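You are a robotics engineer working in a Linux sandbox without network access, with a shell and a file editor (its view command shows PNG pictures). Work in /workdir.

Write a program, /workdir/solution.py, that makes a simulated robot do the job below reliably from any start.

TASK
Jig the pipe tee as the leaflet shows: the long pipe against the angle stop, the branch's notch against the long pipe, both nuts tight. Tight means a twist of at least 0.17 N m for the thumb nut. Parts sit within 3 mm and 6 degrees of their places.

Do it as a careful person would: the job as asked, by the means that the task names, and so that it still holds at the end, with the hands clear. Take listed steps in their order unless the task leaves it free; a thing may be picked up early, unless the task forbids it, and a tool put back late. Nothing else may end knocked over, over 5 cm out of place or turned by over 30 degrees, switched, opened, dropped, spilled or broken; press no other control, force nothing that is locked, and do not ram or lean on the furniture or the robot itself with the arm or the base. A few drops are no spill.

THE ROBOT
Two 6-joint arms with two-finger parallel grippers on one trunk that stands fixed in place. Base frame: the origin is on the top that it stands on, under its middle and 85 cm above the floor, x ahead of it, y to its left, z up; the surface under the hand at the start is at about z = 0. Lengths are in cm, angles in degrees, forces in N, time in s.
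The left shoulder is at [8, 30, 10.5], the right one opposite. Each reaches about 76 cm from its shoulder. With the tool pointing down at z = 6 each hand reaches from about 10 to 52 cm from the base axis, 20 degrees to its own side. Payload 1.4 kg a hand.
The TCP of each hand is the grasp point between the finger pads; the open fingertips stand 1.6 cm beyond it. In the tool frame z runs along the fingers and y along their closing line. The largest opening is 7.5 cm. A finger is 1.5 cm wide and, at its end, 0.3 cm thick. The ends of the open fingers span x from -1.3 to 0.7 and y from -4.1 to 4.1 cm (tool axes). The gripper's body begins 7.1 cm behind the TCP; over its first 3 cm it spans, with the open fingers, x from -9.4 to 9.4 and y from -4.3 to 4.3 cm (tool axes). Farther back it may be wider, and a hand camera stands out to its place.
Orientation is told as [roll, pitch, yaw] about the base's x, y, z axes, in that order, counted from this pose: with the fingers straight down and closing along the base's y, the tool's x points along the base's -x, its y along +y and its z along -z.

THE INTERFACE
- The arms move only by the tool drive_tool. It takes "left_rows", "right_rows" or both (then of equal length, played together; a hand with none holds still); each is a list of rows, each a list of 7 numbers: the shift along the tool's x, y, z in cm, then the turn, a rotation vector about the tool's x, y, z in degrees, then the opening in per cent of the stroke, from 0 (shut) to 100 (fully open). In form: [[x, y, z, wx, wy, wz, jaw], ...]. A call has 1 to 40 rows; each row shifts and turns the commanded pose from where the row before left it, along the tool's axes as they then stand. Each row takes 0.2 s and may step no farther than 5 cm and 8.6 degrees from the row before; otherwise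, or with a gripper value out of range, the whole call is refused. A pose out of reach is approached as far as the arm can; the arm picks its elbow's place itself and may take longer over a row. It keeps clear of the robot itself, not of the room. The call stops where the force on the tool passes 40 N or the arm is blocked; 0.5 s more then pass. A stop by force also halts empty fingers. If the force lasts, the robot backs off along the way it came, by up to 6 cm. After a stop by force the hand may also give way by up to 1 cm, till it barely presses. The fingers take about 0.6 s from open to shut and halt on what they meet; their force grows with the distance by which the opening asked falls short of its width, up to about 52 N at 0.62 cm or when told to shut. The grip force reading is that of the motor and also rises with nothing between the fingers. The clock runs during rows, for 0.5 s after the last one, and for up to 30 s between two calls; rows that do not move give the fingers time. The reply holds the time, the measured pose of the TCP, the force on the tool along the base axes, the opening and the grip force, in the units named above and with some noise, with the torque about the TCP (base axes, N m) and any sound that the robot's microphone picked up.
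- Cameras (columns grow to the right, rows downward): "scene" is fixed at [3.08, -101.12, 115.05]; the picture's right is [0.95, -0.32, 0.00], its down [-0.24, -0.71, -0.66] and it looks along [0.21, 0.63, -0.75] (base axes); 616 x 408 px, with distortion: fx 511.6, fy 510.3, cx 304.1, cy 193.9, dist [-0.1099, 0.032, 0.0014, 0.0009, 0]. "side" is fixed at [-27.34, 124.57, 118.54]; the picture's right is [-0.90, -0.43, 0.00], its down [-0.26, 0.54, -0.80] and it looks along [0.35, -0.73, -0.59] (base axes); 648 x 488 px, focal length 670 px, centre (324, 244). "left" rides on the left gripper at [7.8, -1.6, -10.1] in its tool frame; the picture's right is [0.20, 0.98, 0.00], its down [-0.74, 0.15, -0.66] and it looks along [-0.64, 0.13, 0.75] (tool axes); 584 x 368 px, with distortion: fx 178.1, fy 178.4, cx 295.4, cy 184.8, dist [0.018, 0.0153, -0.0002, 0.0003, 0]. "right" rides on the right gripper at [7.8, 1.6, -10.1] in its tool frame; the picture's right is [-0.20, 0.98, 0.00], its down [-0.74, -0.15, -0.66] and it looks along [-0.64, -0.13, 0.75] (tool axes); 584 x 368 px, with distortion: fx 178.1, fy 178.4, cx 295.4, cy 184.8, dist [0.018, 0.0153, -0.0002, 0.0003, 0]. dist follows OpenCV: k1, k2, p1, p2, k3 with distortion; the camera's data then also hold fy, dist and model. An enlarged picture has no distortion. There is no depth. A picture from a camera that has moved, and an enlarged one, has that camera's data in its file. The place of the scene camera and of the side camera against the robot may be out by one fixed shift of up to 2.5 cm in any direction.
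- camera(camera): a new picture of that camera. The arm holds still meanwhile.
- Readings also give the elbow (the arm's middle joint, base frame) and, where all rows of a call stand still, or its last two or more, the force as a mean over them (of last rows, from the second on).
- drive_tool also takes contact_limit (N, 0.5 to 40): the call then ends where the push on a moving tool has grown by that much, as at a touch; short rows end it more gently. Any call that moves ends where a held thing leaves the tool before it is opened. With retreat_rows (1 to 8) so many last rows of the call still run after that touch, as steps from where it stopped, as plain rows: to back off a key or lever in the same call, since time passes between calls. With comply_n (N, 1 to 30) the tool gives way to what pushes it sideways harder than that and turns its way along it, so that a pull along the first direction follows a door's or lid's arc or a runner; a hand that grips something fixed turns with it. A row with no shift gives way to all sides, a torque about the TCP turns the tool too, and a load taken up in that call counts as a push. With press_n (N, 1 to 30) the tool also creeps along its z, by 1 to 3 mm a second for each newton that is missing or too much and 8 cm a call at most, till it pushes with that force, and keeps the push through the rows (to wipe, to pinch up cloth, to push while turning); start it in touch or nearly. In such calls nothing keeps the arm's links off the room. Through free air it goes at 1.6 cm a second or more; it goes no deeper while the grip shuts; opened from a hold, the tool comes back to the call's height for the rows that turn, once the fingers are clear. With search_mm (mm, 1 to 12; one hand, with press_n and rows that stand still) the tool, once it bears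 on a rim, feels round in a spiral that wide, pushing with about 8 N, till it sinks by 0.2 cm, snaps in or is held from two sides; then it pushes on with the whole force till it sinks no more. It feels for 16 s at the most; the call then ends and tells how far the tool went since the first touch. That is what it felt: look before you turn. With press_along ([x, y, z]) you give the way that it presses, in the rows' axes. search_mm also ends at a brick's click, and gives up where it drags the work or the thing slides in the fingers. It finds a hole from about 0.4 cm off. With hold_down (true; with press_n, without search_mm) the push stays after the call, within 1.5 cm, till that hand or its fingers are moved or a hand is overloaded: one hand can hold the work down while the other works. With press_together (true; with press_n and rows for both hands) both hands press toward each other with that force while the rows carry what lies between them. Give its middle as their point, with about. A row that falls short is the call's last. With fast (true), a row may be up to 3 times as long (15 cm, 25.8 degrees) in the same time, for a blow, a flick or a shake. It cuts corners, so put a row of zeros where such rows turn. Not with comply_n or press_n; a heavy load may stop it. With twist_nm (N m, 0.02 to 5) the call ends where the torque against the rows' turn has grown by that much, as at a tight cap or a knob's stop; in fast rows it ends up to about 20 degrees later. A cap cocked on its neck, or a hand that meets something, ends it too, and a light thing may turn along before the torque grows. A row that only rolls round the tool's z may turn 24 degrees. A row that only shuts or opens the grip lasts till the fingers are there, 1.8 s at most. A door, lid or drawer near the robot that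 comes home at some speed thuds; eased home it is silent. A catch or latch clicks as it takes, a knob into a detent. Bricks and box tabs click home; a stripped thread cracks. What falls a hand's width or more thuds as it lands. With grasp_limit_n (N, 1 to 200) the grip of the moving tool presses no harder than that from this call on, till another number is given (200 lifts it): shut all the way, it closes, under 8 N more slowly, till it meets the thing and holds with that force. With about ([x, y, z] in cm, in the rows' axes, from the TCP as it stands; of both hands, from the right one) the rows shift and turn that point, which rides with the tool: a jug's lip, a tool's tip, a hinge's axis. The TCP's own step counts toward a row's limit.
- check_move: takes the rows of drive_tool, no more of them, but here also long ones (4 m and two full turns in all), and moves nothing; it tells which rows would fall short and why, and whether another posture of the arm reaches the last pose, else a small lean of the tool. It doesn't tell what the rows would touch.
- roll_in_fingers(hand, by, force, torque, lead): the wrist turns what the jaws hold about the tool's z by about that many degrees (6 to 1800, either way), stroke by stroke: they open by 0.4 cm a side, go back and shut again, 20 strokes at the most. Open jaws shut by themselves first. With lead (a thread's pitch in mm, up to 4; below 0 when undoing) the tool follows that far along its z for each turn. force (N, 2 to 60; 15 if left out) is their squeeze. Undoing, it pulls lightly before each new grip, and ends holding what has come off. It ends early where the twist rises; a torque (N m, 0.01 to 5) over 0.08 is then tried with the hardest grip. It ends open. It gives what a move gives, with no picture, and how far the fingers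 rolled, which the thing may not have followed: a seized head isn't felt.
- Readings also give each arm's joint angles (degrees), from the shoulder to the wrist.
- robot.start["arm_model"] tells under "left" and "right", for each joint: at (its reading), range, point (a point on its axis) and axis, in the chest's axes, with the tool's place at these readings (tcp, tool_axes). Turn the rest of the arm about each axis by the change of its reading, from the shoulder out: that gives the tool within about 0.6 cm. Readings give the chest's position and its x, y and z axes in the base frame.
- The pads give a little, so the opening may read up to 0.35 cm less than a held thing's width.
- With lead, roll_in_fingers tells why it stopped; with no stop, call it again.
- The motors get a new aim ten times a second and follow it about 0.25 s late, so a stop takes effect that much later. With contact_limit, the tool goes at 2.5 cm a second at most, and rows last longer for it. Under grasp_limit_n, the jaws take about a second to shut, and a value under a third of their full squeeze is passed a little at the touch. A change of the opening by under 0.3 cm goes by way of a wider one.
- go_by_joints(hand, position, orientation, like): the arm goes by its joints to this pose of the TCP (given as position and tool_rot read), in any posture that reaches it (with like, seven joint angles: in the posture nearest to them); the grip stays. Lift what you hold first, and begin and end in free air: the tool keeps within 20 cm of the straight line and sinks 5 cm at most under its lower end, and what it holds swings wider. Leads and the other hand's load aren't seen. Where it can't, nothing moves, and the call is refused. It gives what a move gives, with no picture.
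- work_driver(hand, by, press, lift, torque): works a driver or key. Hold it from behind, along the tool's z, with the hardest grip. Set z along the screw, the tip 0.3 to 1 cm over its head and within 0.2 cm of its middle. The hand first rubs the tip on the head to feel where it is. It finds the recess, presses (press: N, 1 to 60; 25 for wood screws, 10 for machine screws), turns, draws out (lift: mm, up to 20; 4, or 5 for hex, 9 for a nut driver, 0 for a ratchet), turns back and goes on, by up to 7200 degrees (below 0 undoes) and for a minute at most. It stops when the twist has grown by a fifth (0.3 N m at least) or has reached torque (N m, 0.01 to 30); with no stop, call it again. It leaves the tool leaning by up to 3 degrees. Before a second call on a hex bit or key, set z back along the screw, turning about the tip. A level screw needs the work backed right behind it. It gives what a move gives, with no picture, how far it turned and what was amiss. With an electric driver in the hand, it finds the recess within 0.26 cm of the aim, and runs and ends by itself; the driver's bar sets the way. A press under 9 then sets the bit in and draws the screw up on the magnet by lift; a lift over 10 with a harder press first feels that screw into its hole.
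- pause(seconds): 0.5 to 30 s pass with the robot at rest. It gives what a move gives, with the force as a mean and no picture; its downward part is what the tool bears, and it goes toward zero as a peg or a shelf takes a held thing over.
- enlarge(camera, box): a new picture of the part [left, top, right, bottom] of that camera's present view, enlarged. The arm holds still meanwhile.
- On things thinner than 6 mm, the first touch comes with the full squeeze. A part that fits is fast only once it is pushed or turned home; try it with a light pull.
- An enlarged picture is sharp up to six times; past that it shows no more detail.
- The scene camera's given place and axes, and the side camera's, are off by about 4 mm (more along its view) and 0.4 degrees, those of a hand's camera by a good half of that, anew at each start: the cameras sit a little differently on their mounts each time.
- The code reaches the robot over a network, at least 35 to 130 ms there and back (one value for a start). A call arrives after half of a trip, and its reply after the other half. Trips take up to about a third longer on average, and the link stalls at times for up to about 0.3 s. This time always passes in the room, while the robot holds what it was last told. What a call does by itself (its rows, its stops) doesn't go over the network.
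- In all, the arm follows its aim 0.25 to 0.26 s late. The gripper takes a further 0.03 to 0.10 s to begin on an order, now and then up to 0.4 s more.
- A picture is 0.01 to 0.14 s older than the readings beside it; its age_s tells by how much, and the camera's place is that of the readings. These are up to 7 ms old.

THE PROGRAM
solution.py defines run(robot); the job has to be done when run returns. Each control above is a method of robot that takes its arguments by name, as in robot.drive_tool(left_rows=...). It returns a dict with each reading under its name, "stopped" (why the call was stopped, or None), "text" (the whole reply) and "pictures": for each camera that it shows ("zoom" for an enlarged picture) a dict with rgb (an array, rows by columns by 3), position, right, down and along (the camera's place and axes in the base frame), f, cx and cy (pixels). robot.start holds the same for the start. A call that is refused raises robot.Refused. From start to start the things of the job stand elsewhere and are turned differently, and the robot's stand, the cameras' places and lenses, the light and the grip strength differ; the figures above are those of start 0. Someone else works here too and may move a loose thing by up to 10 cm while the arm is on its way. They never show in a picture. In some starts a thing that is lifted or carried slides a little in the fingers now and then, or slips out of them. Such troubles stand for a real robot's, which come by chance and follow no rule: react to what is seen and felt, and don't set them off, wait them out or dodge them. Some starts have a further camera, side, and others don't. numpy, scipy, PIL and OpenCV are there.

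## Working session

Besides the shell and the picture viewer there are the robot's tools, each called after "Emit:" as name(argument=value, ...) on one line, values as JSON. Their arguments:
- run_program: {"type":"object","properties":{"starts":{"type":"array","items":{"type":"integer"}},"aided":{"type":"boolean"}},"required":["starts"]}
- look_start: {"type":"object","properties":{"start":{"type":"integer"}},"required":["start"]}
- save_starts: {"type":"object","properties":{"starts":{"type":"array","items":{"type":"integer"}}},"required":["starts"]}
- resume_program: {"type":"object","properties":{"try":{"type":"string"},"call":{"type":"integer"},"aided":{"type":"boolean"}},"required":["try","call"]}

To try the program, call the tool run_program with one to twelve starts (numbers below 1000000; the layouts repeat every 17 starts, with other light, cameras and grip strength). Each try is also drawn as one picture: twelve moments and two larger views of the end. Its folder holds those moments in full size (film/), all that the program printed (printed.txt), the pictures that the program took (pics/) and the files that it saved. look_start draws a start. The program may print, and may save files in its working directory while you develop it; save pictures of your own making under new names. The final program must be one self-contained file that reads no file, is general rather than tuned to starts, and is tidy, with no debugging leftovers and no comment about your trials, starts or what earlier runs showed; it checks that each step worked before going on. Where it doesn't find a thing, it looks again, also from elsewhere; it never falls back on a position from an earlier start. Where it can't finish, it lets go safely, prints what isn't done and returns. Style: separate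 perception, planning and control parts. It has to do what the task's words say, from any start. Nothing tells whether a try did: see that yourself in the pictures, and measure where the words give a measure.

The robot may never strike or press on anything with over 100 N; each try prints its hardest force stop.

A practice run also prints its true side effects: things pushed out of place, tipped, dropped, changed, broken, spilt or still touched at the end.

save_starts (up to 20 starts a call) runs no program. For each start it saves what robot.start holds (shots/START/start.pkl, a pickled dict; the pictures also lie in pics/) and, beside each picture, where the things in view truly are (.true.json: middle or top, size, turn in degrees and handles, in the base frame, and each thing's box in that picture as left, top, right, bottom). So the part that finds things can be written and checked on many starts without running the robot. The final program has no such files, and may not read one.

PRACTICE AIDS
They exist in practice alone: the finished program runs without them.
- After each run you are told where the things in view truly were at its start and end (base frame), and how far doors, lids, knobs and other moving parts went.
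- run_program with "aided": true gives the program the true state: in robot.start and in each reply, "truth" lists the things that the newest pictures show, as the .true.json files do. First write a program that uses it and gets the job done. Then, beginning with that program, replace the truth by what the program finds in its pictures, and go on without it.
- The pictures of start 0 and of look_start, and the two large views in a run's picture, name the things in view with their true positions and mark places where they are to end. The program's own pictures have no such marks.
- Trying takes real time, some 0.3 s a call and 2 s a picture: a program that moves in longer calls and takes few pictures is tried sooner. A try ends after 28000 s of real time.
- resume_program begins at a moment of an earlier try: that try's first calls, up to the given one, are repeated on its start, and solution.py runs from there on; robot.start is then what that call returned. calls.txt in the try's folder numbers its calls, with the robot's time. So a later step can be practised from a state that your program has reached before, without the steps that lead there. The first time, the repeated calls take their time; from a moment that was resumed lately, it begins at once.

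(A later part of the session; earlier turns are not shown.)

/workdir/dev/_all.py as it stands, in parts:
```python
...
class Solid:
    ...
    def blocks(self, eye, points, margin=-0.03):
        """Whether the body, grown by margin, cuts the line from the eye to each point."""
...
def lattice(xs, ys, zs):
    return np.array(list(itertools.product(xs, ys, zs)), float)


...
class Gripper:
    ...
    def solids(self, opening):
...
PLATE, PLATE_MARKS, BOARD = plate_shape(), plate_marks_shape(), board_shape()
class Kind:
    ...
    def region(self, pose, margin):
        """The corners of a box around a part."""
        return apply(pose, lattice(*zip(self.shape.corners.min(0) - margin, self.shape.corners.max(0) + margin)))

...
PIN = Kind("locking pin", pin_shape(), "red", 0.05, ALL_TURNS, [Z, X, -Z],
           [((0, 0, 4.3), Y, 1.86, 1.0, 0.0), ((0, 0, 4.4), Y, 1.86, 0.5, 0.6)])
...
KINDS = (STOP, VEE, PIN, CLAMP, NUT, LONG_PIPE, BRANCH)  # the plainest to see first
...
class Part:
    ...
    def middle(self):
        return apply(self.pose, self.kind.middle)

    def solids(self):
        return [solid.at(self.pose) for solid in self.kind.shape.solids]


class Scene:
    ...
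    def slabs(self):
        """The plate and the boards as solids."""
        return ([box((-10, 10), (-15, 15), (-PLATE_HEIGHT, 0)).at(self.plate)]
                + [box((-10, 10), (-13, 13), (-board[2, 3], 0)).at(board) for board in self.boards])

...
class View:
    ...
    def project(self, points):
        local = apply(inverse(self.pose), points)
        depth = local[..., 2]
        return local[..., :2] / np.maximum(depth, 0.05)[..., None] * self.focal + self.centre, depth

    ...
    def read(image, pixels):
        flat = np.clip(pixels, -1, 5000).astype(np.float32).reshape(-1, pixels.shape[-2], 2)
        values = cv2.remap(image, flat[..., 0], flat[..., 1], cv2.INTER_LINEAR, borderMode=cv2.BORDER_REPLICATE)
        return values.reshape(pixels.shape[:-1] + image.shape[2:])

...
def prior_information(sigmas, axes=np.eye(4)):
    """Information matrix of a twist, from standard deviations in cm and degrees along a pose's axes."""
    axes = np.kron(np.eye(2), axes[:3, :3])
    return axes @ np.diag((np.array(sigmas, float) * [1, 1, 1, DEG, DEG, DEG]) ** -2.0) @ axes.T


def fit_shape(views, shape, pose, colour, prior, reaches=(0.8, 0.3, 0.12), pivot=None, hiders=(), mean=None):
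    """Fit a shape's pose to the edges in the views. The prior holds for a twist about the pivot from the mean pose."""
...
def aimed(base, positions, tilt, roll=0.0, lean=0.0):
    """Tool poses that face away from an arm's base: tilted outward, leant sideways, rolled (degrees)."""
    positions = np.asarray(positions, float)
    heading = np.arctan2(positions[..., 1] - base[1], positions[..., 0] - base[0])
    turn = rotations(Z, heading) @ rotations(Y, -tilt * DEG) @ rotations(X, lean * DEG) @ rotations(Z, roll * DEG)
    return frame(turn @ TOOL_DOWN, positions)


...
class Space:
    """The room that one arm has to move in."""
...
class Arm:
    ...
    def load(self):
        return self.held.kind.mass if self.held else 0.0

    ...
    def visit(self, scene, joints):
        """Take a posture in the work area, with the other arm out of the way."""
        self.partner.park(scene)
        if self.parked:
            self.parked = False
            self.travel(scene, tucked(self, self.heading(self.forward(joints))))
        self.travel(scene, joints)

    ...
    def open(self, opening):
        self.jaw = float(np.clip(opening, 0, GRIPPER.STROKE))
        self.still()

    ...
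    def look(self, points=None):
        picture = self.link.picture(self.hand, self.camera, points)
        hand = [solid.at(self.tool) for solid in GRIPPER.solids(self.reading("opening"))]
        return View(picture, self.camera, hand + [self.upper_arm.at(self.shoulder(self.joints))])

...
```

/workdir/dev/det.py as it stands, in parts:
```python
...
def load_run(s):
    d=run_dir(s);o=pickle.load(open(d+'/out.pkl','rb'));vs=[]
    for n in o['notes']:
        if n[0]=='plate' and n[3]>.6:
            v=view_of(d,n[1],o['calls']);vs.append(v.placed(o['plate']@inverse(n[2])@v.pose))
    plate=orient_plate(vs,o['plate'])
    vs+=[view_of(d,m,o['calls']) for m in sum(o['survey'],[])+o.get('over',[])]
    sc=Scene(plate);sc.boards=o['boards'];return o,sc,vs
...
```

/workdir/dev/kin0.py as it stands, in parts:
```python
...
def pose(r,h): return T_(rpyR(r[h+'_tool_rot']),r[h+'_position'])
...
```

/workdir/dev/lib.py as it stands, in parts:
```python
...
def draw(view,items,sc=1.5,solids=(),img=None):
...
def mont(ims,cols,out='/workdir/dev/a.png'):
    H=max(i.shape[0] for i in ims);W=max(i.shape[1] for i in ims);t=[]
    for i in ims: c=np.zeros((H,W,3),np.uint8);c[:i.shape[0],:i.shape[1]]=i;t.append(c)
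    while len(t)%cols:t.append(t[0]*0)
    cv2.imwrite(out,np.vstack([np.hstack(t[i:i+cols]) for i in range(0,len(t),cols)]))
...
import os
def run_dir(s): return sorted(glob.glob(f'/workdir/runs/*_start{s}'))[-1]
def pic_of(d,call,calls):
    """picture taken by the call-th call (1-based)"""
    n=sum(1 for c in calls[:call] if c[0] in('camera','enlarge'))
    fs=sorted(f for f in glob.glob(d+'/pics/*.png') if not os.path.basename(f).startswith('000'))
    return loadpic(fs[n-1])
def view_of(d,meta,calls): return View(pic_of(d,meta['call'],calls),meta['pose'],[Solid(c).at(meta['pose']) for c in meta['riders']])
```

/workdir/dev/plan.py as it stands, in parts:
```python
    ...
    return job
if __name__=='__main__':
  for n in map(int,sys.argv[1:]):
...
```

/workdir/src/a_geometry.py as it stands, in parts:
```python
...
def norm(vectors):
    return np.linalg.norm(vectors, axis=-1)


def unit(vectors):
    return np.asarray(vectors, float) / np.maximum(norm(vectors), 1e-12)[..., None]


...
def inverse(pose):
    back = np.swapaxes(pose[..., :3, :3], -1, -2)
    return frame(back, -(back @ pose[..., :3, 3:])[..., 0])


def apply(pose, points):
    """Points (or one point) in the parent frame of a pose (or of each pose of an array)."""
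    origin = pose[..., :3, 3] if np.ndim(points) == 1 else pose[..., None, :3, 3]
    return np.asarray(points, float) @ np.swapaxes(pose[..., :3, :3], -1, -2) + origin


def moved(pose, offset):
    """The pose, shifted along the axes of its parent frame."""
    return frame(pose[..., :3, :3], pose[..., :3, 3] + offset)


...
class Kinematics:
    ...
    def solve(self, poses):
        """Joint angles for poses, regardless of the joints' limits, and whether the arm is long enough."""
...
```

```bash
cd /workdir && cut -c1-230 runs/010_start0/log.txt | head -120
```

```text
[4 8s 14r] found 0.6803916045226629 514 [32.87 -8.25  3.92] [1.   0.05 0.01]
[6 14s 24r] found 0.440817957682673 508 [32.81 -3.79  3.34] [-0.03  1.   -0.01]
[8 20s 34r] found 0.2732108134388604 520 [52.51 18.33  0.5 ] [-0.06  1.    0.03]
[10 24s 42r] found 0.37572768093146264 448 [52.24 33.72  0.67] [ 1.    0.04 -0.02]
[15 36s 57r] found 0.7543500926714284 553 [33.45 -9.81  3.54] [ 1.   -0.02  0.02]
[17 42s 65r] plate right sup 0.62 n 563 [ 0.72  0.1  -0.43] [1.03 0.46 2.24]
[19 45s 70r] plate right sup 0.69 n 510 [ 0.37 -0.38  0.1 ] [-0.4   1.04 -0.29]
[21 48s 75r] plate right sup 0.64 n 549 [-0.41 -0.13 -0.13] [0.18 0.29 0.12]
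[23 52s 80r] plate right sup 0.75 n 441 [-0.    0.11 -0.  ] [-0.11  0.3   0.36]
[25 55s 84r] plate right sup 0.72 n 219 [-0.11 -0.36  0.03] [ 0.75  0.23 -0.07]
[27 61s 92r] plate right sup 0.67 n 456 [-0.12 -0.04 -0.  ] [ 0.08 -0.29  0.01]
[27 61s 92r] orient [np.float64(0.5979747024453417), np.float64(0.30788333796127426)]
[38 81s 119r] plate left sup 0.77 n 520 [ 0.56  0.04 -0.5 ] [ 0.31 -0.76 -1.32]
[40 84s 124r] plate left sup 0.86 n 555 [0.78 0.37 0.03] [ 0.57  0.52 -0.06]
[42 88s 129r] plate left sup 0.87 n 358 [-0.28  0.01 -0.09] [ 0.19  0.35 -0.21]
[44 91s 134r] plate left sup 0.86 n 406 [-0.12 -0.17 -0.13] [0.19 0.2  0.13]
[46 95s 139r] plate left sup 0.84 n 484 [-0.09 -0.03 -0.13] [0.54 0.23 0.16]
[48 98s 143r] plate left sup 0.84 n 541 [ 0.05 -0.2   0.09] [-0.15 -0.19 -0.12]
[54 106s 157r] board 0.3803315 [np.float64(0.69), np.float64(0.69), np.float64(0.69), np.float64(0.37)]
[54 106s 158r] board 0.29034054 [np.float64(0.52), np.float64(0.52), np.float64(0.52), np.float64(0.22)]
[76 148s 207r] board 0.38435718 [np.float64(0.76), np.float64(0.76), np.float64(0.76), np.float64(0.42)]
[76 148s 207r] board 0.3072754 [np.float64(0.57), np.float64(0.57), np.float64(0.57), np.float64(0.31)]
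[76 148s 212r] guess angle stop 0.6183509717943868 [np.float64(0.64), np.float64(0.64), np.float64(0.63), np.float64(0.48), np.float64(0.48), np.float64(0.47), np.float64(0.16), np.float64(0.28), np.float64(0.35)] [22.8  25.74  4.
[76 148s 213r] guess vee block 0.6814641480135966 [np.float64(0.73), np.float64(0.72), np.float64(0.73), np.float64(0.5), np.float64(0.4), np.float64(0.5), np.float64(0.51), np.float64(0.51), np.float64(0.51)] [29.27 25.83  2.82]
[76 148s 214r] guess vee block 0.6171806028539021 [np.float64(0.75), np.float64(0.75), np.float64(0.75), np.float64(0.51), np.float64(0.64), np.float64(0.5), np.float64(0.51), np.float64(0.51), np.float64(0.51)] [41.27 25.96  2.87
[76 148s 215r] guess vee block 0.5806691008139606 [np.float64(0.81), np.float64(0.81), np.float64(0.81), np.float64(0.64), np.float64(0.64), np.float64(0.63), np.float64(0.56), np.float64(0.37), np.float64(0.19), np.float64(0.75),
[76 148s 216r] guess locking pin 0.7722637818095387 [np.float64(0.72), np.float64(0.33), np.float64(0.19), np.float64(0.19), np.float64(0.54)] [19.57  7.95  2.84]
[76 148s 216r] guess locking pin 0.7159699392584362 [np.float64(0.69), np.float64(0.27), np.float64(0.29), np.float64(0.27), np.float64(0.5)] [39.11  9.15  2.78]
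[76 148s 219r] guess bridge clamp 0.5973099303989178 [np.float64(0.69), np.float64(0.68), np.float64(0.72), np.float64(0.53), np.float64(0.49), np.float64(0.69), np.float64(0.58), np.float64(0.51), np.float64(0.48), np.float64(0.2
[76 148s 221r] guess thumb nut 0.7093500482685108 [np.float64(0.62), np.float64(0.53), np.float64(0.31), np.float64(0.32), np.float64(0.42)] [26.44 18.26  2.71]
[76 148s 221r] guess thumb nut 0.6428816901265236 [np.float64(0.64), np.float64(0.52), np.float64(0.31), np.float64(0.37), np.float64(0.39)] [21.67 18.57  2.8 ]
[76 148s 223r] guess long pipe 0.6533974298587418 [np.float64(0.51), np.float64(0.49), np.float64(0.47)] [ 34.65 -38.     3.09]
[76 148s 223r] guess long pipe 0.41653517114205496 [np.float64(0.13), np.float64(0.47), np.float64(0.0)] [ 40.8  -12.5    3.71]
[76 148s 224r] guess long pipe 0.3778856764237085 [np.float64(0.14), np.float64(0.11), np.float64(0.15)] [ 33.93 -20.44   4.73]
[76 148s 225r] guess long pipe 0.3583328643192848 [np.float64(0.0), np.float64(0.32), np.float64(0.32)] [23.9  -7.81  4.37]
[76 148s 231r] guess branch pipe 0.618490255482862 [np.float64(0.52), np.float64(0.57), np.float64(0.44), np.float64(0.49), np.float64(0.52), np.float64(0.49), np.float64(0.51), np.float64(0.49), np.float64(0.43), np.float64(0.52)
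[76 148s 233r] guess branch pipe 0.4325502642291314 [np.float64(0.17), np.float64(0.12), np.float64(0.18), np.float64(0.14), np.float64(0.17), np.float64(0.2), np.float64(0.16), np.float64(0.15), np.float64(0.19), np.float64(0.16)
[76 148s 236r] guess branch pipe 0.4197515851300624 [np.float64(0.1), np.float64(0.0), np.float64(0.12), np.float64(0.13), np.float64(0.13), np.float64(0.19), np.float64(0.11), np.float64(0.11), np.float64(0.12), np.float64(0.13),
[76 148s 237r] guess branch pipe 0.41562779911198766 [np.float64(0.16), np.float64(0.12), np.float64(0.18), np.float64(0.14), np.float64(0.13), np.float64(0.12), np.float64(0.14), np.float64(0.14), np.float64(0.15), np.float64(0.1
[76 148s 237r] parts [('angl', array([22.8, 25.7,  4.4])), ('vee ', array([41.7, 33.6,  2. ])), ('vee ', array([41.3, 26. ,  2.9])), ('vee ', array([29.3, 25.8,  2.8])), ('lock', array([19.6,  8. ,  2.8])), ('lock', array([39.1,  
[76 148s 237r] STATE stock
[76 148s 237r] step the angle stop
[76 148s 237r] route angle stop 0.060455573550708824 [('left', np.float64(0.0)), ('left', np.float64(0.0))]
[79 181s 263r] 0.70 angle stop sup 0.75 n 272 [23.33 25.66  1.87] d [ 0.12 -0.09 -0.24] [ 0.18 -0.3   0.01]
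[80 183s 264r] alight [ 0.14  0.11 -0.1   0.08 -0.37  0.32]
[81 185s 265r] alight [ 0.07 -0.02  0.03  0.17 -0.06 -0.12]
[82 185s 267r] 0.65 angle stop sup 0.71 n 260 [23.32 25.65  1.9 ] d [-0.01 -0.01  0.03] [0.02 0.24 0.03]
[83 188s 269r] feel -0.02 [-0.2 -1.   0.7] False
[83 188s 269r] at grasp [-0.22  0.05  0.02 -0.02  0.25  0.  ]
[85 190s 272r] width 0.78 0.8
[87 191s 277r] 0.81 angle stop sup 0.86 n 211 [23.38 25.79  4.85] d [ 0.04  0.05 -0.  ] [ 0.04 -0.3   0.09]
[89 196s 284r] plate left sup 0.86 n 132 [ 0.05  0.18 -0.09] [-0.39  0.42  0.16]
[89 196s 284r] 0.60 angle stop sup 0.72 n 211 [38.17  3.46  5.45] d [ 0.01  0.01 -0.11] [-0.25  0.38  0.11]
[89 196s 284r] hover [-0.17  0.08 -1.95  0.2  -0.21  0.11]
[90 198s 287r] alight [ 0.08 -0.05  0.29 -0.18 -0.43 -0.04]
[91 199s 289r] alight [ 0.14  0.03 -0.08 -0.01  0.08  0.09]
[92 201s 291r] alight [-0.08 -0.04 -0.05  0.08  0.18 -0.1 ]
[93 202s 295r] alight [-0.01 -0.    0.16 -0.01  0.18 -0.01]
[94 202s 297r] plate left sup 0.85 n 112 [0.02 0.02 0.05] [-0.39  0.24 -0.09]
[94 202s 297r] 0.63 angle stop sup 0.74 n 213 [38.03  3.52  3.39] d [ 0.   -0.   -0.02] [-0.1   0.05  0.05]
[94 202s 297r] hover [-0.03  0.02  0.11  0.16  0.15  0.  ]
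[95 204s 299r]    stopped: drive_tool stopped in row 2 (left hand): the force on the tool changed by as much as was asked; the commanded pose now lies on the row's line, as far along as the tool got
[95 204s 299r] feel 0.21 [-1.9  1.5 -2.4] True
[96 205s 301r]    stopped: drive_tool stopped in row 1 (left hand): the force on the tool changed by as much as was asked; the commanded pose now lies on the row's line, as far along as the tool got
[96 205s 301r] feel 0.19 [-0.3  0.3  0.6] True
[96 205s 301r] lowered -0.1703841411876823
[100 210s 307r] plate left sup 0.86 n 198 [0.12 0.08 0.09] [-0.5   0.08 -0.09]
[100 210s 307r] 0.61 angle stop sup 0.71 n 266 [37.99  3.49  2.86] d [-0.03 -0.    0.03] [ 0.04  0.7  -0.17]
[100 210s 307r] put [ 0.01  0.05  0.14  0.31 -0.44  0.2 ]
[100 210s 307r] STATE the angle stop
[100 210s 307r] step the first locking pin
[100 210s 307r] route locking pin 0.27179968135750004 [('left', np.float64(0.0)), ('left', np.float64(0.3))]
[100 210s 307r] route locking pin 0.2779503895284118 [('left', np.float64(0.0)), ('left', np.float64(0.3))]
[103 215s 313r] 0.74 locking pin sup 0.74 n 163 [19.64  8.04  0.53] d [0.06 0.16 0.48] [-2.26 -0.9   0.01]
[104 217s 315r] alight [ 0.05 -0.03 -0.12  0.02  0.12  0.11]
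[105 217s 316r] 0.75 locking pin sup 0.75 n 167 [19.72  7.89  0.7 ] d [ 0.08 -0.15  0.17] [-2.73 -1.84  0.06]
[106 219s 318r] alight [-0.01 -0.04 -0.04 -0.05 -0.26  0.1 ]
[107 221s 320r] feel -0.08 [-0.4 -0.4  1.1] False
[107 221s 320r] at grasp [ 0.11 -0.03  0.08  0.2   0.02  0.4 ]
[109 223s 322r] width 1.81 1.86
[111 225s 326r] 0.64 locking pin sup 0.66 n 101 [19.78  7.69  2.51] d [ 0.08  0.01 -1.05] [8.01 2.54 0.11]
[111 225s 327r] path -0.17795008714099114 [19.45  8.25  8.33] [40.4   2.81 12.3 ]
[113 232s 338r] plate left sup 0.89 n 121 [ 0.03  0.26 -0.17] [-0.78  0.46  0.24]
[113 232s 338r] 0.72 locking pin sup 0.74 n 104 [40.62  3.72  6.57] d [ 0.03  0.11 -0.19] [-0.42 -0.08 -0.01]
[113 232s 338r] hover [-0.12 -0.15 -1.87  1.9   2.34 -0.07]
[114 234s 341r] alight [ 0.04 -0.06  0.36 -0.48 -0.71  0.06]
[115 236s 343r] alight [ 0.01 -0.04 -0.03 -0.04 -0.1  -0.11]
[116 236s 345r] plate left sup 0.88 n 115 [ 0.01  0.09 -0.12] [-0.48  0.31  0.08]
[116 236s 345r] 0.68 locking pin sup 0.70 n 106 [40.48  3.64  4.64] d [ 0.03  0.04 -0.06] [ 0.07 -0.3  -0.  ]
[116 236s 345r] hover [ 0.02 -0.08  0.06 -0.08  0.22 -0.08]
[117 238s 347r] alight [ 0.03  0.01 -0.11 -0.06  0.31  0.03]
[118 238s 348r] plate left sup 0.88 n 115 [ 0.08  0.09 -0.01] [-0.53  0.32  0.23]
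[118 238s 349r] 0.69 locking pin sup 0.71 n 108 [40.53  3.57  4.8 ] d [-0.    0.01 -0.05] [-0.32  0.12 -0.  ]
[118 238s 349r] hover [-0.03 -0.   -0.1   0.3   0.21 -0.05]
[119 240s 351r]    stopped: drive_tool stopped in row 6 (left hand): the force on the tool changed by as much as was asked; the commanded pose now lies on the row's line, as far along as the tool got
[119 240s 351r] feel 2.14 [-0.9  1.1 -1.5] True
[120 241s 353r]    stopped: drive_tool stopped in row 3 (left hand): the force on the tool changed by as much as was asked; the commanded pose now lies on the row's line, as far along as the tool got
[120 241s 353r] feel 2.12 [-1.1  0.5 -1.9] True
[120 241s 353r] lowered 1.7691956067886057
[121 258s 375r] search time_s: 258.5
left_position: [40.09, 2.65, 9.48]
left_tool_rot: [0.2, 1.0, 76.7]
left_contact_force: [-2.5, 1.5, 8.0]
left_mean force: [-0.32, 1.02, 7.83]
left_moment: [0.0, 0.0, 0.01]
left_opening: 1.81
left_gripper_force: 51.4
left_joint angles: [32.9, 33.9, 0.0, 67.5, 78.4, 89.0, 109.6]
left_elbow: [19.99, 20.89, 32.4]
right_position: [8.77, -46.51, 21.51]
right_tool_rot: [0.2, -20.2, -80.6]
ri
[121 258s 375r] searched 1.5632804735140977
[121 258s 375r] trouble the locking pin does not go home
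[122 260s 377r] step the first locking pin
[122 260s 377r] route locking pin 2.2791977236198084 [('left', np.float64(0.0)), ('left', np.float64(2.3))]
[124 268s 385r] plate left sup 0.88 n 185 [ 0.06 -0.06  0.04] [ 0.2   0.16 -0.19]
[124 268s 385r] 0.59 locking pin sup 0.60 n 106 [40.73  3.35  6.77] d [ 0.02 -0.07  0.01] [-0.79 -0.28 -0.02]
[124 268s 385r] hover [-0.23  0.22 -2.07  2.41  2.35 -0.54]
[125 271s 387r] alight [ 0.08 -0.01  0.15  0.02 -0.17  0.19]
```

```bash
cd /workdir && grep -A45 "STATE stock" runs/010_start13/log.txt | cut -c1-200
```

```text
[64 112s 186r] STATE stock
[64 112s 186r] step the angle stop
[64 112s 186r] route angle stop 0.34559222620316027 [('left', np.float64(0.3)), ('left', np.float64(0.0))]
[67 140s 208r] 0.59 angle stop sup 0.66 n 269 [21.43 36.47  1.9 ] d [-0.05 -0.04 -0.27] [ 0.69 -1.44 -1.18]
[68 143s 210r] alight [ 0.16 -0.16 -0.01  0.03 -0.36 -0.21]
[69 144s 211r] alight [ 0.13  0.06  0.07  0.02 -0.06  0.44]
[70 146s 212r] alight [-0.05  0.02 -0.07  0.05 -0.05 -0.06]
[71 146s 214r] 0.55 angle stop sup 0.63 n 261 [21.37 36.46  1.96] d [-0.05 -0.01  0.06] [-0.21 -0.18 -0.06]
[72 148s 215r] alight [ 0.06 -0.07  0.07  0.02 -0.15 -0.22]
[73 150s 218r] feel 0.04 [0.4 0.9 0.7] False
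[73 150s 218r] at grasp [-0.02 -0.04 -0.04  0.01 -0.16 -0.02]
[75 152s 222r] width 0.78 0.8
[77 154s 226r] 0.74 angle stop sup 0.78 n 211 [21.37 36.33  4.85] d [ 0.02 -0.02  0.02] [ 0.03 -0.2   0.18]
[79 158s 234r] plate left sup 0.80 n 133 [ 0.18 -0.1   0.04] [-0.42  0.02 -0.06]
[79 158s 234r] 0.42 angle stop sup 0.53 n 211 [36.04 14.    5.46] d [-0.03  0.01  0.05] [-0.23  0.37 -0.07]
[79 158s 234r] hover [-0.17  0.09 -1.96  0.5  -0.18  0.55]
[80 161s 237r] alight [ 0.09 -0.03  0.09 -0.15 -0.16 -0.14]
[81 162s 239r] alight [-0.13  0.08 -0.07 -0.04  0.03 -0.23]
[82 164s 241r] alight [ 0.05 -0.    0.26 -0.06  0.04  0.17]
[83 166s 243r] alight [-0.09  0.06 -0.32  0.05  0.13  0.08]
[84 166s 245r] plate left sup 0.81 n 112 [ 0.03  0.07 -0.02] [-0.29  0.26 -0.02]
[84 166s 245r] 0.50 angle stop sup 0.61 n 211 [36.   14.06  3.78] d [ 0.01  0.01 -0.02] [-0.05  0.05  0.06]
[84 166s 245r] hover [-0.12  0.02 -0.28  0.1   0.06 -0.01]
[85 168s 248r] alight [ 0.   -0.17  0.17 -0.01 -0.23 -0.12]
[86 170s 251r] alight [ 0.09 -0.01  0.02  0.01  0.17  0.07]
[87 172s 253r] alight [-0.07  0.03 -0.04  0.11  0.26 -0.01]
[88 173s 255r] alight [-0.09  0.08 -0.07 -0.2  -0.13  0.05]
[89 173s 256r] plate left sup 0.80 n 110 [ 0.04  0.03 -0.02] [-0.28  0.13 -0.04]
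[89 173s 257r] 0.44 angle stop sup 0.55 n 211 [35.97 14.02  3.61] d [-0.01  0.    0.03] [ 0.26  0.11 -0.14]
[89 173s 257r] hover [-0.09  0.06 -0.11 -0.43 -0.21  0.18]
[90 175s 259r] alight [ 0.05 -0.17  0.12 -0.22 -0.11 -0.19]
[91 177s 262r] alight [-0.03 -0.08 -0.06 -0.11 -0.02 -0.18]
[92 179s 264r] alight [-0.08  0.04 -0.07 -0.03  0.18  0.23]
[93 180s 267r] alight [ 0.03  0.01 -0.08  0.28 -0.03 -0.03]
[94 180s 268r] plate left sup 0.80 n 113 [-0.02  0.01 -0.03] [-0.23  0.14 -0.21]
[94 180s 268r] 0.41 angle stop sup 0.49 n 211 [35.79 14.03  3.61] d [-0.03 -0.01  0.05] [-0.08 -0.09  0.19]
[94 180s 268r] hover [ 0.09  0.05 -0.11  0.35  0.02 -0.12]
[95 182s 270r] alight [-0.    0.06 -0.    0.35  0.02 -0.12]
[96 184s 272r] alight [ 0.06  0.02  0.13 -0.05  0.03 -0.07]
[97 186s 275r] alight [-0.02 -0.01 -0.12 -0.05  0.03 -0.17]
[98 187s 277r]    stopped: drive_tool stopped in row 3 (left hand): the force on the tool changed by as much as was asked; the commanded pose now lies on the row's line, as far along as the tool got
[98 187s 277r] feel 0.31 [-1.1  1.1 -1.7] True
[99 188s 279r]    stopped: drive_tool stopped in row 1 (left hand): the force on the tool changed by as much as was asked; the commanded pose now lies on the row's line, as far along as the tool got
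[99 188s 279r] feel 0.26 [-1.3  0.1 -1. ] True
[99 188s 279r] lowered -0.09722840218090179
[103 192s 284r] plate left sup 0.80 n 195 [0.07 0.04 0.  ] [-0.49 -0.06 -0.2 ]
```

```bash
cd /workdir && cat > dev/show.py <<'E'
"""show.py RUN call call ... : pictures with the fits drawn"""
from lib import *
def show(d,calls,sc=1.0,cols=3,raw=False):
    d=d if '/' in d else '/workdir/runs/'+d
    o=pickle.load(open(d+'/out.pkl','rb'));ims=[];K={k.name:k for k in KINDS}
    for c in calls:
        ns=[n for n in o['notes'] if n[1]['call']==c]
        if not ns: p=pic_of(d,c,o['calls']);im=cv2.resize(p['rgb'][...,::-1],None,fx=sc,fy=sc)
        else:
            v=view_of(d,ns[-1][1],o['calls']);items=[]
            if not raw:
              for n in ns:
                T=v.pose@inverse(n[1]['pose'])
                items.append((PLATE,T@n[2],(255,0,255)) if n[0]=='plate' else (K[n[4]].shape,T@n[2]))
            im=draw(v,items,sc)
        cv2.putText(im,str(c),(5,20),0,.7,(0,255,255),2);ims.append(cv2.resize(im,(int(584*sc),int(368*sc))))
    mont(ims,cols)
if __name__=='__main__':
    a=[x for x in sys.argv[2:] if x[0]!='-'];show(sys.argv[1],list(map(int,a)),1.0 if len(a)>4 else 1.4,3 if len(a)>4 else 2,'-r' in sys.argv)
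E
python dev/show.py 010_start0 103 105 111 118; python - <<'E'
import pickle
o=pickle.load(open('/workdir/runs/010_start0/out.pkl','rb'))
print(o['calls'][120][2]['text'])
for i in (102,104,110,117):
    print([ (t['centre'],t['tilt'],t['yaw']) for t in o['calls'][i][2]['truth'] if t['name']=='locking pin'],o['calls'][i][2]['left_position'])
E
```

```text
time_s: 258.5
left_position: [40.09, 2.65, 9.48]
left_tool_rot: [0.2, 1.0, 76.7]
left_contact_force: [-2.5, 1.5, 8.0]
left_mean force: [-0.32, 1.02, 7.83]
left_moment: [0.0, 0.0, 0.01]
left_opening: 1.81
left_gripper_force: 51.4
left_joint angles: [32.9, 33.9, 0.0, 67.5, 78.4, 89.0, 109.6]
left_elbow: [19.99, 20.89, 32.4]
right_position: [8.77, -46.51, 21.51]
right_tool_rot: [0.2, -20.2, -80.6]
right_contact_force: [-0.7, 0.4, -0.2]
right_mean force: [-0.03, -0.04, 0.01]
right_moment: [-0.03, 0.0, -0.01]
right_opening: 7.5
right_gripper_force: 0.0
right_joint angles: [-80.7, -26.7, 0.0, 103.3, 83.2, 89.8, -0.1]
right_elbow: [4.39, -20.3, 34.08]
left joints allow a turn about the tool's z of: [60.0, 0.0]
the left tool went since the first touch: [0.02, 0.01, 0.0]
chest position: [-0.01, -0.0, 10.49]
chest axes: [[1.0, 0.0, 0.0001], [0.0, 1.0, 0.0], [-0.0001, 0.0, 1.0]]Traceback (most recent call last):
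  File "<stdin>", line 5, in <module>
KeyError: 'left_position'
```

View /workdir/dev/a.png

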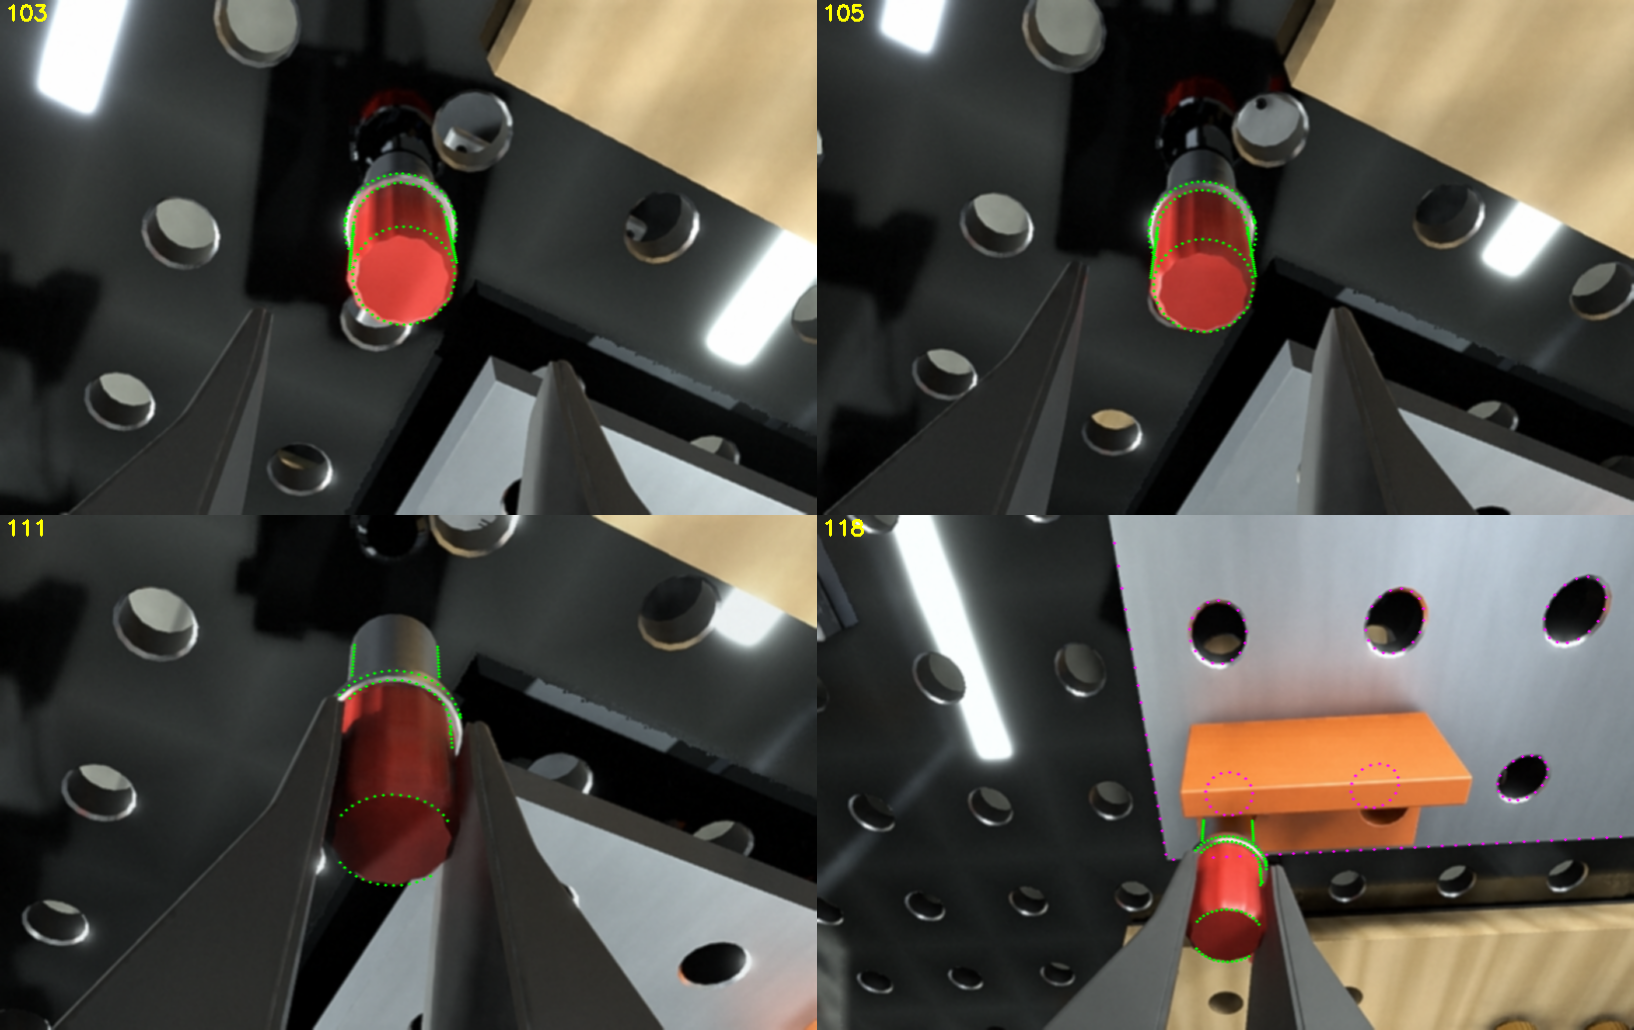

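```bash
cd /workdir && cat > dev/s_close.py <<'E'
import pickle
sc=job.scene;rng=np.random.default_rng(0);out=[]
def low_views(arm,target,n,elev,dist,az=None):
    sp=Space(sc,arm);N=60000
    pos=target+rng.uniform((-22,-22,0),(22,22,14),(N,3))
    tools=aimed(arm.calibration.base,pos,*rng.uniform((-30,-110,-50),(70,110,50),(N,3)).T)
    cam=tools@arm.mount;loc=apply(inverse(cam),target);d=norm(loc);el=np.degrees(np.arcsin((cam[:,2,3]-target[2])/d))
    ok=(d>dist[0])&(d<dist[1])&(el>elev[0])&(el<elev[1])&(loc[:,2]>0.8*d)&(loc[:,1]<0.05*d)
    if az is not None: ok&=unit(cam[:,:2,3]-target[:2])@unit(az[:2])>0.6
    tools=tools[ok];j,m=arm.solve(tools);tools,j=tools[m>5],j[m>5]
    if not len(j): return []
    room,_,ex=sp.room(tools,j);tools,j=tools[(room>1.2)&(ex<6)],j[(room>1.2)&(ex<6)]
    eye=(tools@arm.mount)[:,:3,3]
    free=[not any(s.blocks(e,target[None]+[[0,0,0],[0,0,-1.]]).any() for p in sc.parts if norm(p.middle-target)>(7 if p.kind is BRANCH else 1) for s in p.solids()) and not any(s.blocks(e,target[None]+[0,0,-.5]).any() for s in sc.slabs()) for e in eye]
    j,eye=j[free],eye[free]
    if not len(j): return []
    ch=[np.argmin(eye[:,2])]
    while len(ch)<n: ch.append(np.argmax(norm(eye[:,None]-eye[ch]).min(1)))
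    return j[ch]
L_,R_=job.arms
P=lambda k,i=0:sorted([p for p in sc.parts if p.kind is k],key=lambda p:p.middle[2]-p.middle[0]*.01)[i]
for arm,part,n in ((L_,P(PIN,0),2),(L_,P(PIN,1),2),(L_,P(NUT,0),3),(L_,P(VEE,0),2),(R_,P(CLAMP),3),(R_,P(BRANCH),4)):
    t=part.middle;az=None
    if part.kind is BRANCH: t=t+5.5*unit(part.pose[:3,2]*np.sign(part.pose[0,2]))
    js=low_views(arm,t,n,(5,38),(8,16));log(part.kind,len(js))
    for j in js:
        try: arm.visit(sc,j)
        except Trouble as e: log(e);continue
        v=arm.look(part.kind.region(part.pose,0.6) if part.kind is not BRANCH else t+lattice(*[(-2.2,2.2)]*3))
        out.append((part.kind.name,part.pose,L['meta'](v)));log('pic',part.kind)
pickle.dump(out,open('close.pkl','wb'))
E
echo '{"script":"/workdir/dev/s_close.py"}' > dev/cfg.json; grep -n "" runs/010_start0/calls.txt | sed -n 74,79p | cut -c1-150; ls runs/010_start0/*.pkl
```

```text
74:74 144.7 s enlarge
75:75 147.6 s drive_tool
76:76 147.7 s enlarge
77:77 180.0 s drive_tool
78:78 181.2 s drive_tool
79:79 181.4 s enlarge
runs/010_start0/out.pkl
runs/010_start0/state_147.60.pkl
runs/010_start0/state_209.80.pkl
```

Emit:
resume_program(try="010_start0", call=75, aided=true)

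```text
start 0: the program ran to its end; ended at 238 s after 35 calls; force stops 0; side effects: none; picture: runs/011_start0/film.png
truly, at the start (base frame, cm): vee block middle [41.0, 26.0, 3.0], turned -90.0 degrees; vee block middle [41.5, 33.7, 2.1], turned -176.0 degrees; vee block middle [29.0, 26.0, 3.0], turned -90.0 degrees; angle stop middle [22.6, 26.0, 4.4], turned -90.0 degrees; locking pin middle [38.7, 9.2, 2.8], turned -23.0 degrees; locking pin middle [19.1, 8.2, 2.8], turned -180.0 degrees; long pipe middle [33.4, -38.0, 3.3], turned -98.0 degrees; notched branch pipe middle [37.9, -48.2, 3.3], turned -98.0 degrees; bridge clamp middle [19.9, -47.8, 2.6], turned -66.0 degrees; thumb nut middle [26.1, 18.5, 2.9], turned -171.0 degrees; thumb nut middle [21.3, 18.8, 2.9], turned -147.0 degrees; tooling board middle [32.5, 21.5, 1.1], turned -90.0 degrees; pipe board middle [32.7, -43.0, 1.2], turned -98.0 degrees; hollow metal block middle [59.2, -20.9, 5.6], turned -90.0 degrees; fixture plate middle [32.5, -9.0, 5.3], turned -90.0 degrees; steel base plate middle [59.4, -20.8, 0.4], turned -90.0 degrees
truly, at the end (base frame, cm): vee block middle [41.0, 26.0, 3.0], turned -90.0 degrees; vee block middle [41.5, 33.7, 2.1], turned -176.0 degrees; vee block middle [29.0, 26.0, 3.0], turned -90.0 degrees; angle stop middle [22.6, 26.0, 4.4], turned -90.0 degrees; locking pin middle [38.7, 9.2, 2.8], turned -23.0 degrees; locking pin middle [19.1, 8.2, 2.8], turned -180.0 degrees; long pipe middle [33.4, -38.0, 3.3], turned -98.0 degrees; notched branch pipe middle [37.9, -48.2, 3.3], turned -98.0 degrees; bridge clamp middle [19.9, -47.8, 2.6], turned -66.0 degrees; thumb nut middle [26.1, 18.5, 2.9], turned -171.0 degrees; thumb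 nut middle [21.3, 18.8, 2.9], turned -147.0 degrees; pipe board middle [32.7, -43.0, 1.2], turned -98.0 degrees; emergency stop knob middle [9.0, 53.4, 8.2], slid to 0.0 (shut 0.0, open 0.7); gas nozzle middle [51.3, -62.8, 2.7], turned -30.0 degrees; steel test strip middle [28.0, -64.0, 0.3], turned -87.0 degrees; hollow metal block middle [59.2, -20.9, 5.6], turned -90.0 degrees
truly, parts that move: axis carriage slides from 0 (shut) to 1300 (open) mm: 0 at the start, 0 to 0 on the way, 0 at the end; emergency stop knob slides from 0 (shut) to 7 (open) mm: 0 at the start, 0 to 0 on the way, 0 at the end; axis far button slides from 0 (shut) to 4 (open) mm: -0 at the start, -0 to -0 on the way, -0 at the end; axis home button slides from 0 (shut) to 4 (open) mm: -0 at the start, -0 to -0 on the way, -0 at the end
real 97.0588366985321 cpu 3.462052261
```

```bash
cd /workdir && cat runs/011_start0/log.txt | tr '\n' ';'; ls runs/011_start0/pics | head -50 | tr '\n' ' '; python - <<'E'
import sys;sys.path[:0]=['dev']
from lib import *
d='runs/011_start0';o=pickle.load(open(d+'/out.pkl','rb'));c=pickle.load(open(d+'/close.pkl','rb'))
ims=[]
for n,p,m in c:
    v=view_of(d,m,o['calls']);im=draw(v,[],0.8);cv2.putText(im,str(m['call']),(5,20),0,.7,(0,255,255),2);ims.append(im)
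mont(ims,4)
E
```

```text
[0 0s 0r] locking pin 2;[2 152s 7r] pic locking pin;[4 159s 15r] pic locking pin;[4 159s 15r] locking pin 2;[6 166s 22r] pic locking pin;[8 172s 31r] pic locking pin;[8 172s 31r] thumb nut 3;[10 179s 38r] pic thumb nut;[12 186s 46r] pic thumb nut;[14 192s 52r] pic thumb nut;[14 192s 53r] vee block 2;[16 196s 56r] pic vee block;[18 198s 60r] pic vee block;[18 198s 60r] bridge clamp 3;[23 210s 72r] pic bridge clamp;[25 215s 77r] pic bridge clamp;[27 219s 81r] pic bridge clamp;[27 219s 81r] branch pipe 4;[29 224s 86r] pic branch pipe;[31 229s 89r] pic branch pipe;[33 233s 93r] pic branch pipe;[35 238s 97r] pic branch pipe;100_zoom.json 100_zoom.png 103_zoom.json 103_zoom.png 105_zoom.json 105_zoom.png 108_zoom.json 108_zoom.png 110_zoom.json 110_zoom.png 113_zoom.json 113_zoom.png 115_zoom.json 115_zoom.png 118_zoom.json 118_zoom.png 120_zoom.json 120_zoom.png 126_zoom.json 126_zoom.png 128_zoom.json 128_zoom.png 131_zoom.json 131_zoom.png 133_zoom.json 133_zoom.png 135_zoom.json 135_zoom.png 138_zoom.json 138_zoom.png 140_zoom.json 140_zoom.png 
```

View /workdir/dev/a.png

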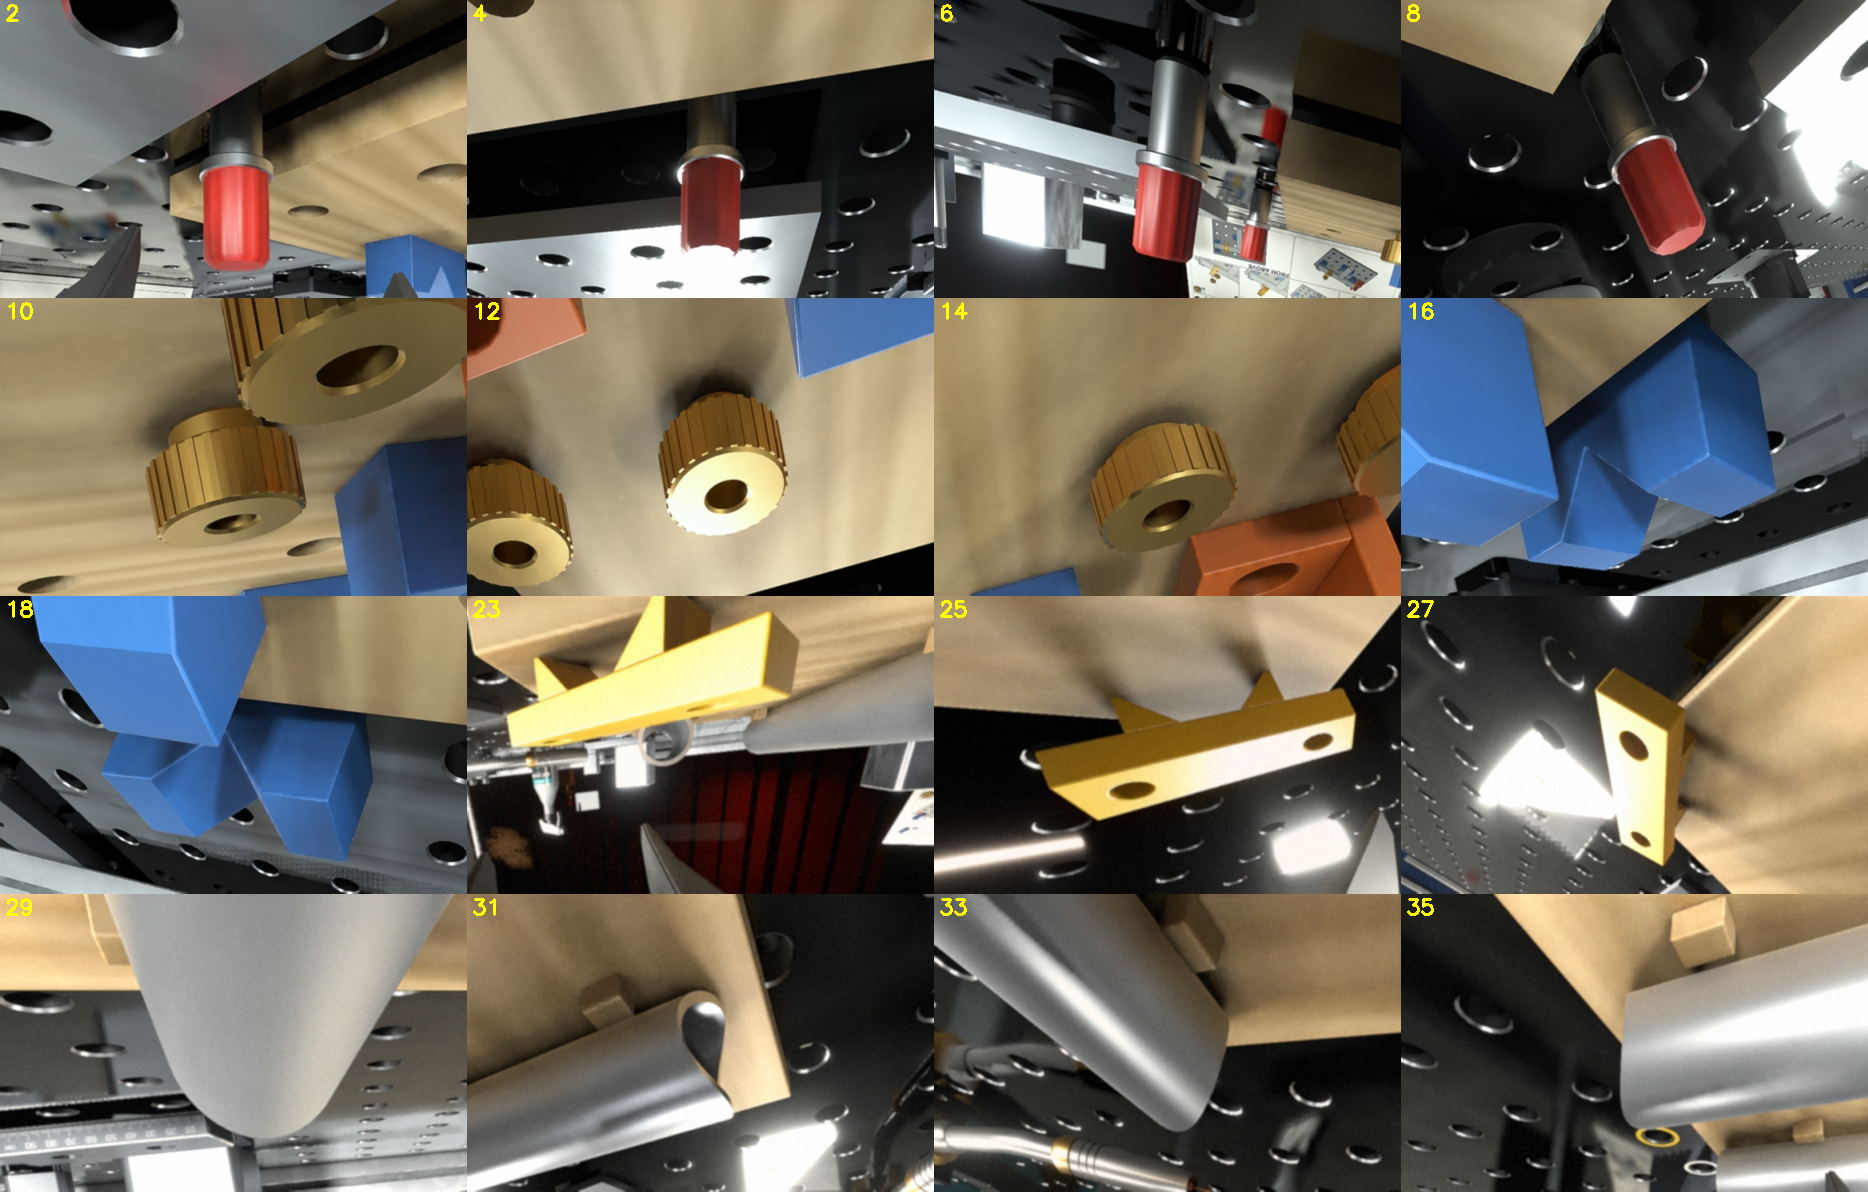

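```bash
cd /workdir && cat > dev/rect.py <<'E'
from lib import *
def rect(v,origin,ex,ez,xs,zs,ppc=100,grid=True):
    X_,Z_=np.meshgrid(np.arange(xs[0],xs[1],1/ppc),np.arange(zs[1],zs[0],-1/ppc))
    P=origin+X_[...,None]*ex+Z_[...,None]*ez
    im=(np.clip(v.read(v.rgb,v.project(P)[0]),0,1)**.7*255).astype(np.uint8)[...,::-1].copy()
    if grid:
        for x in np.arange(np.ceil(xs[0]*2)/2,xs[1],.5):
            for z in np.arange(np.ceil(zs[0]*2)/2,zs[1],.5): cv2.circle(im,(int(round((x-xs[0])*ppc)),int(round((zs[1]-z)*ppc))),2 if x%1 or z%1 else 3,(0,255,0) if x and z else (0,0,255),-1)
    return im
E
python - <<'E'
import sys;sys.path[:0]=['dev']
from rect import *
d='runs/011_start0';o=pickle.load(open(d+'/out.pkl','rb'));c={m['call']:(n,p,m) for n,p,m in pickle.load(open(d+'/close.pkl','rb'))}
ims=[]
for k in (2,6,8):
    n,p,m=c[k];v=view_of(d,m,o['calls']);p=moved(np.eye(4),np.r_[apply(p,PIN.middle)[:2],0])
    f=fit_shape([v],PIN.shape,p,'red',prior_information((.3,.3,.3,.3,.3,.01)),(.6,.3,.15,.1));p=f.pose
    print(k,f.support,p[:3,3],v.eye-p[:3,3])
    ims.append(rect(v,p[:3,3],unit(np.cross(Z,v.eye-p[:3,3])),Z,(-1.8,1.8),(-.7,6.3),130))
mont(ims,3)
E
```

```text
2 0.5333100371607609 [39.01  9.09  0.25] [-9.69 -9.18  7.79]
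6 0.6114215720264172 [20.99  7.67 -0.02] [-15.14   4.52   4.54]
8 0.5249657563674471 [19.17  7.14 -0.34] [ 7.12 12.21 10.23]
```

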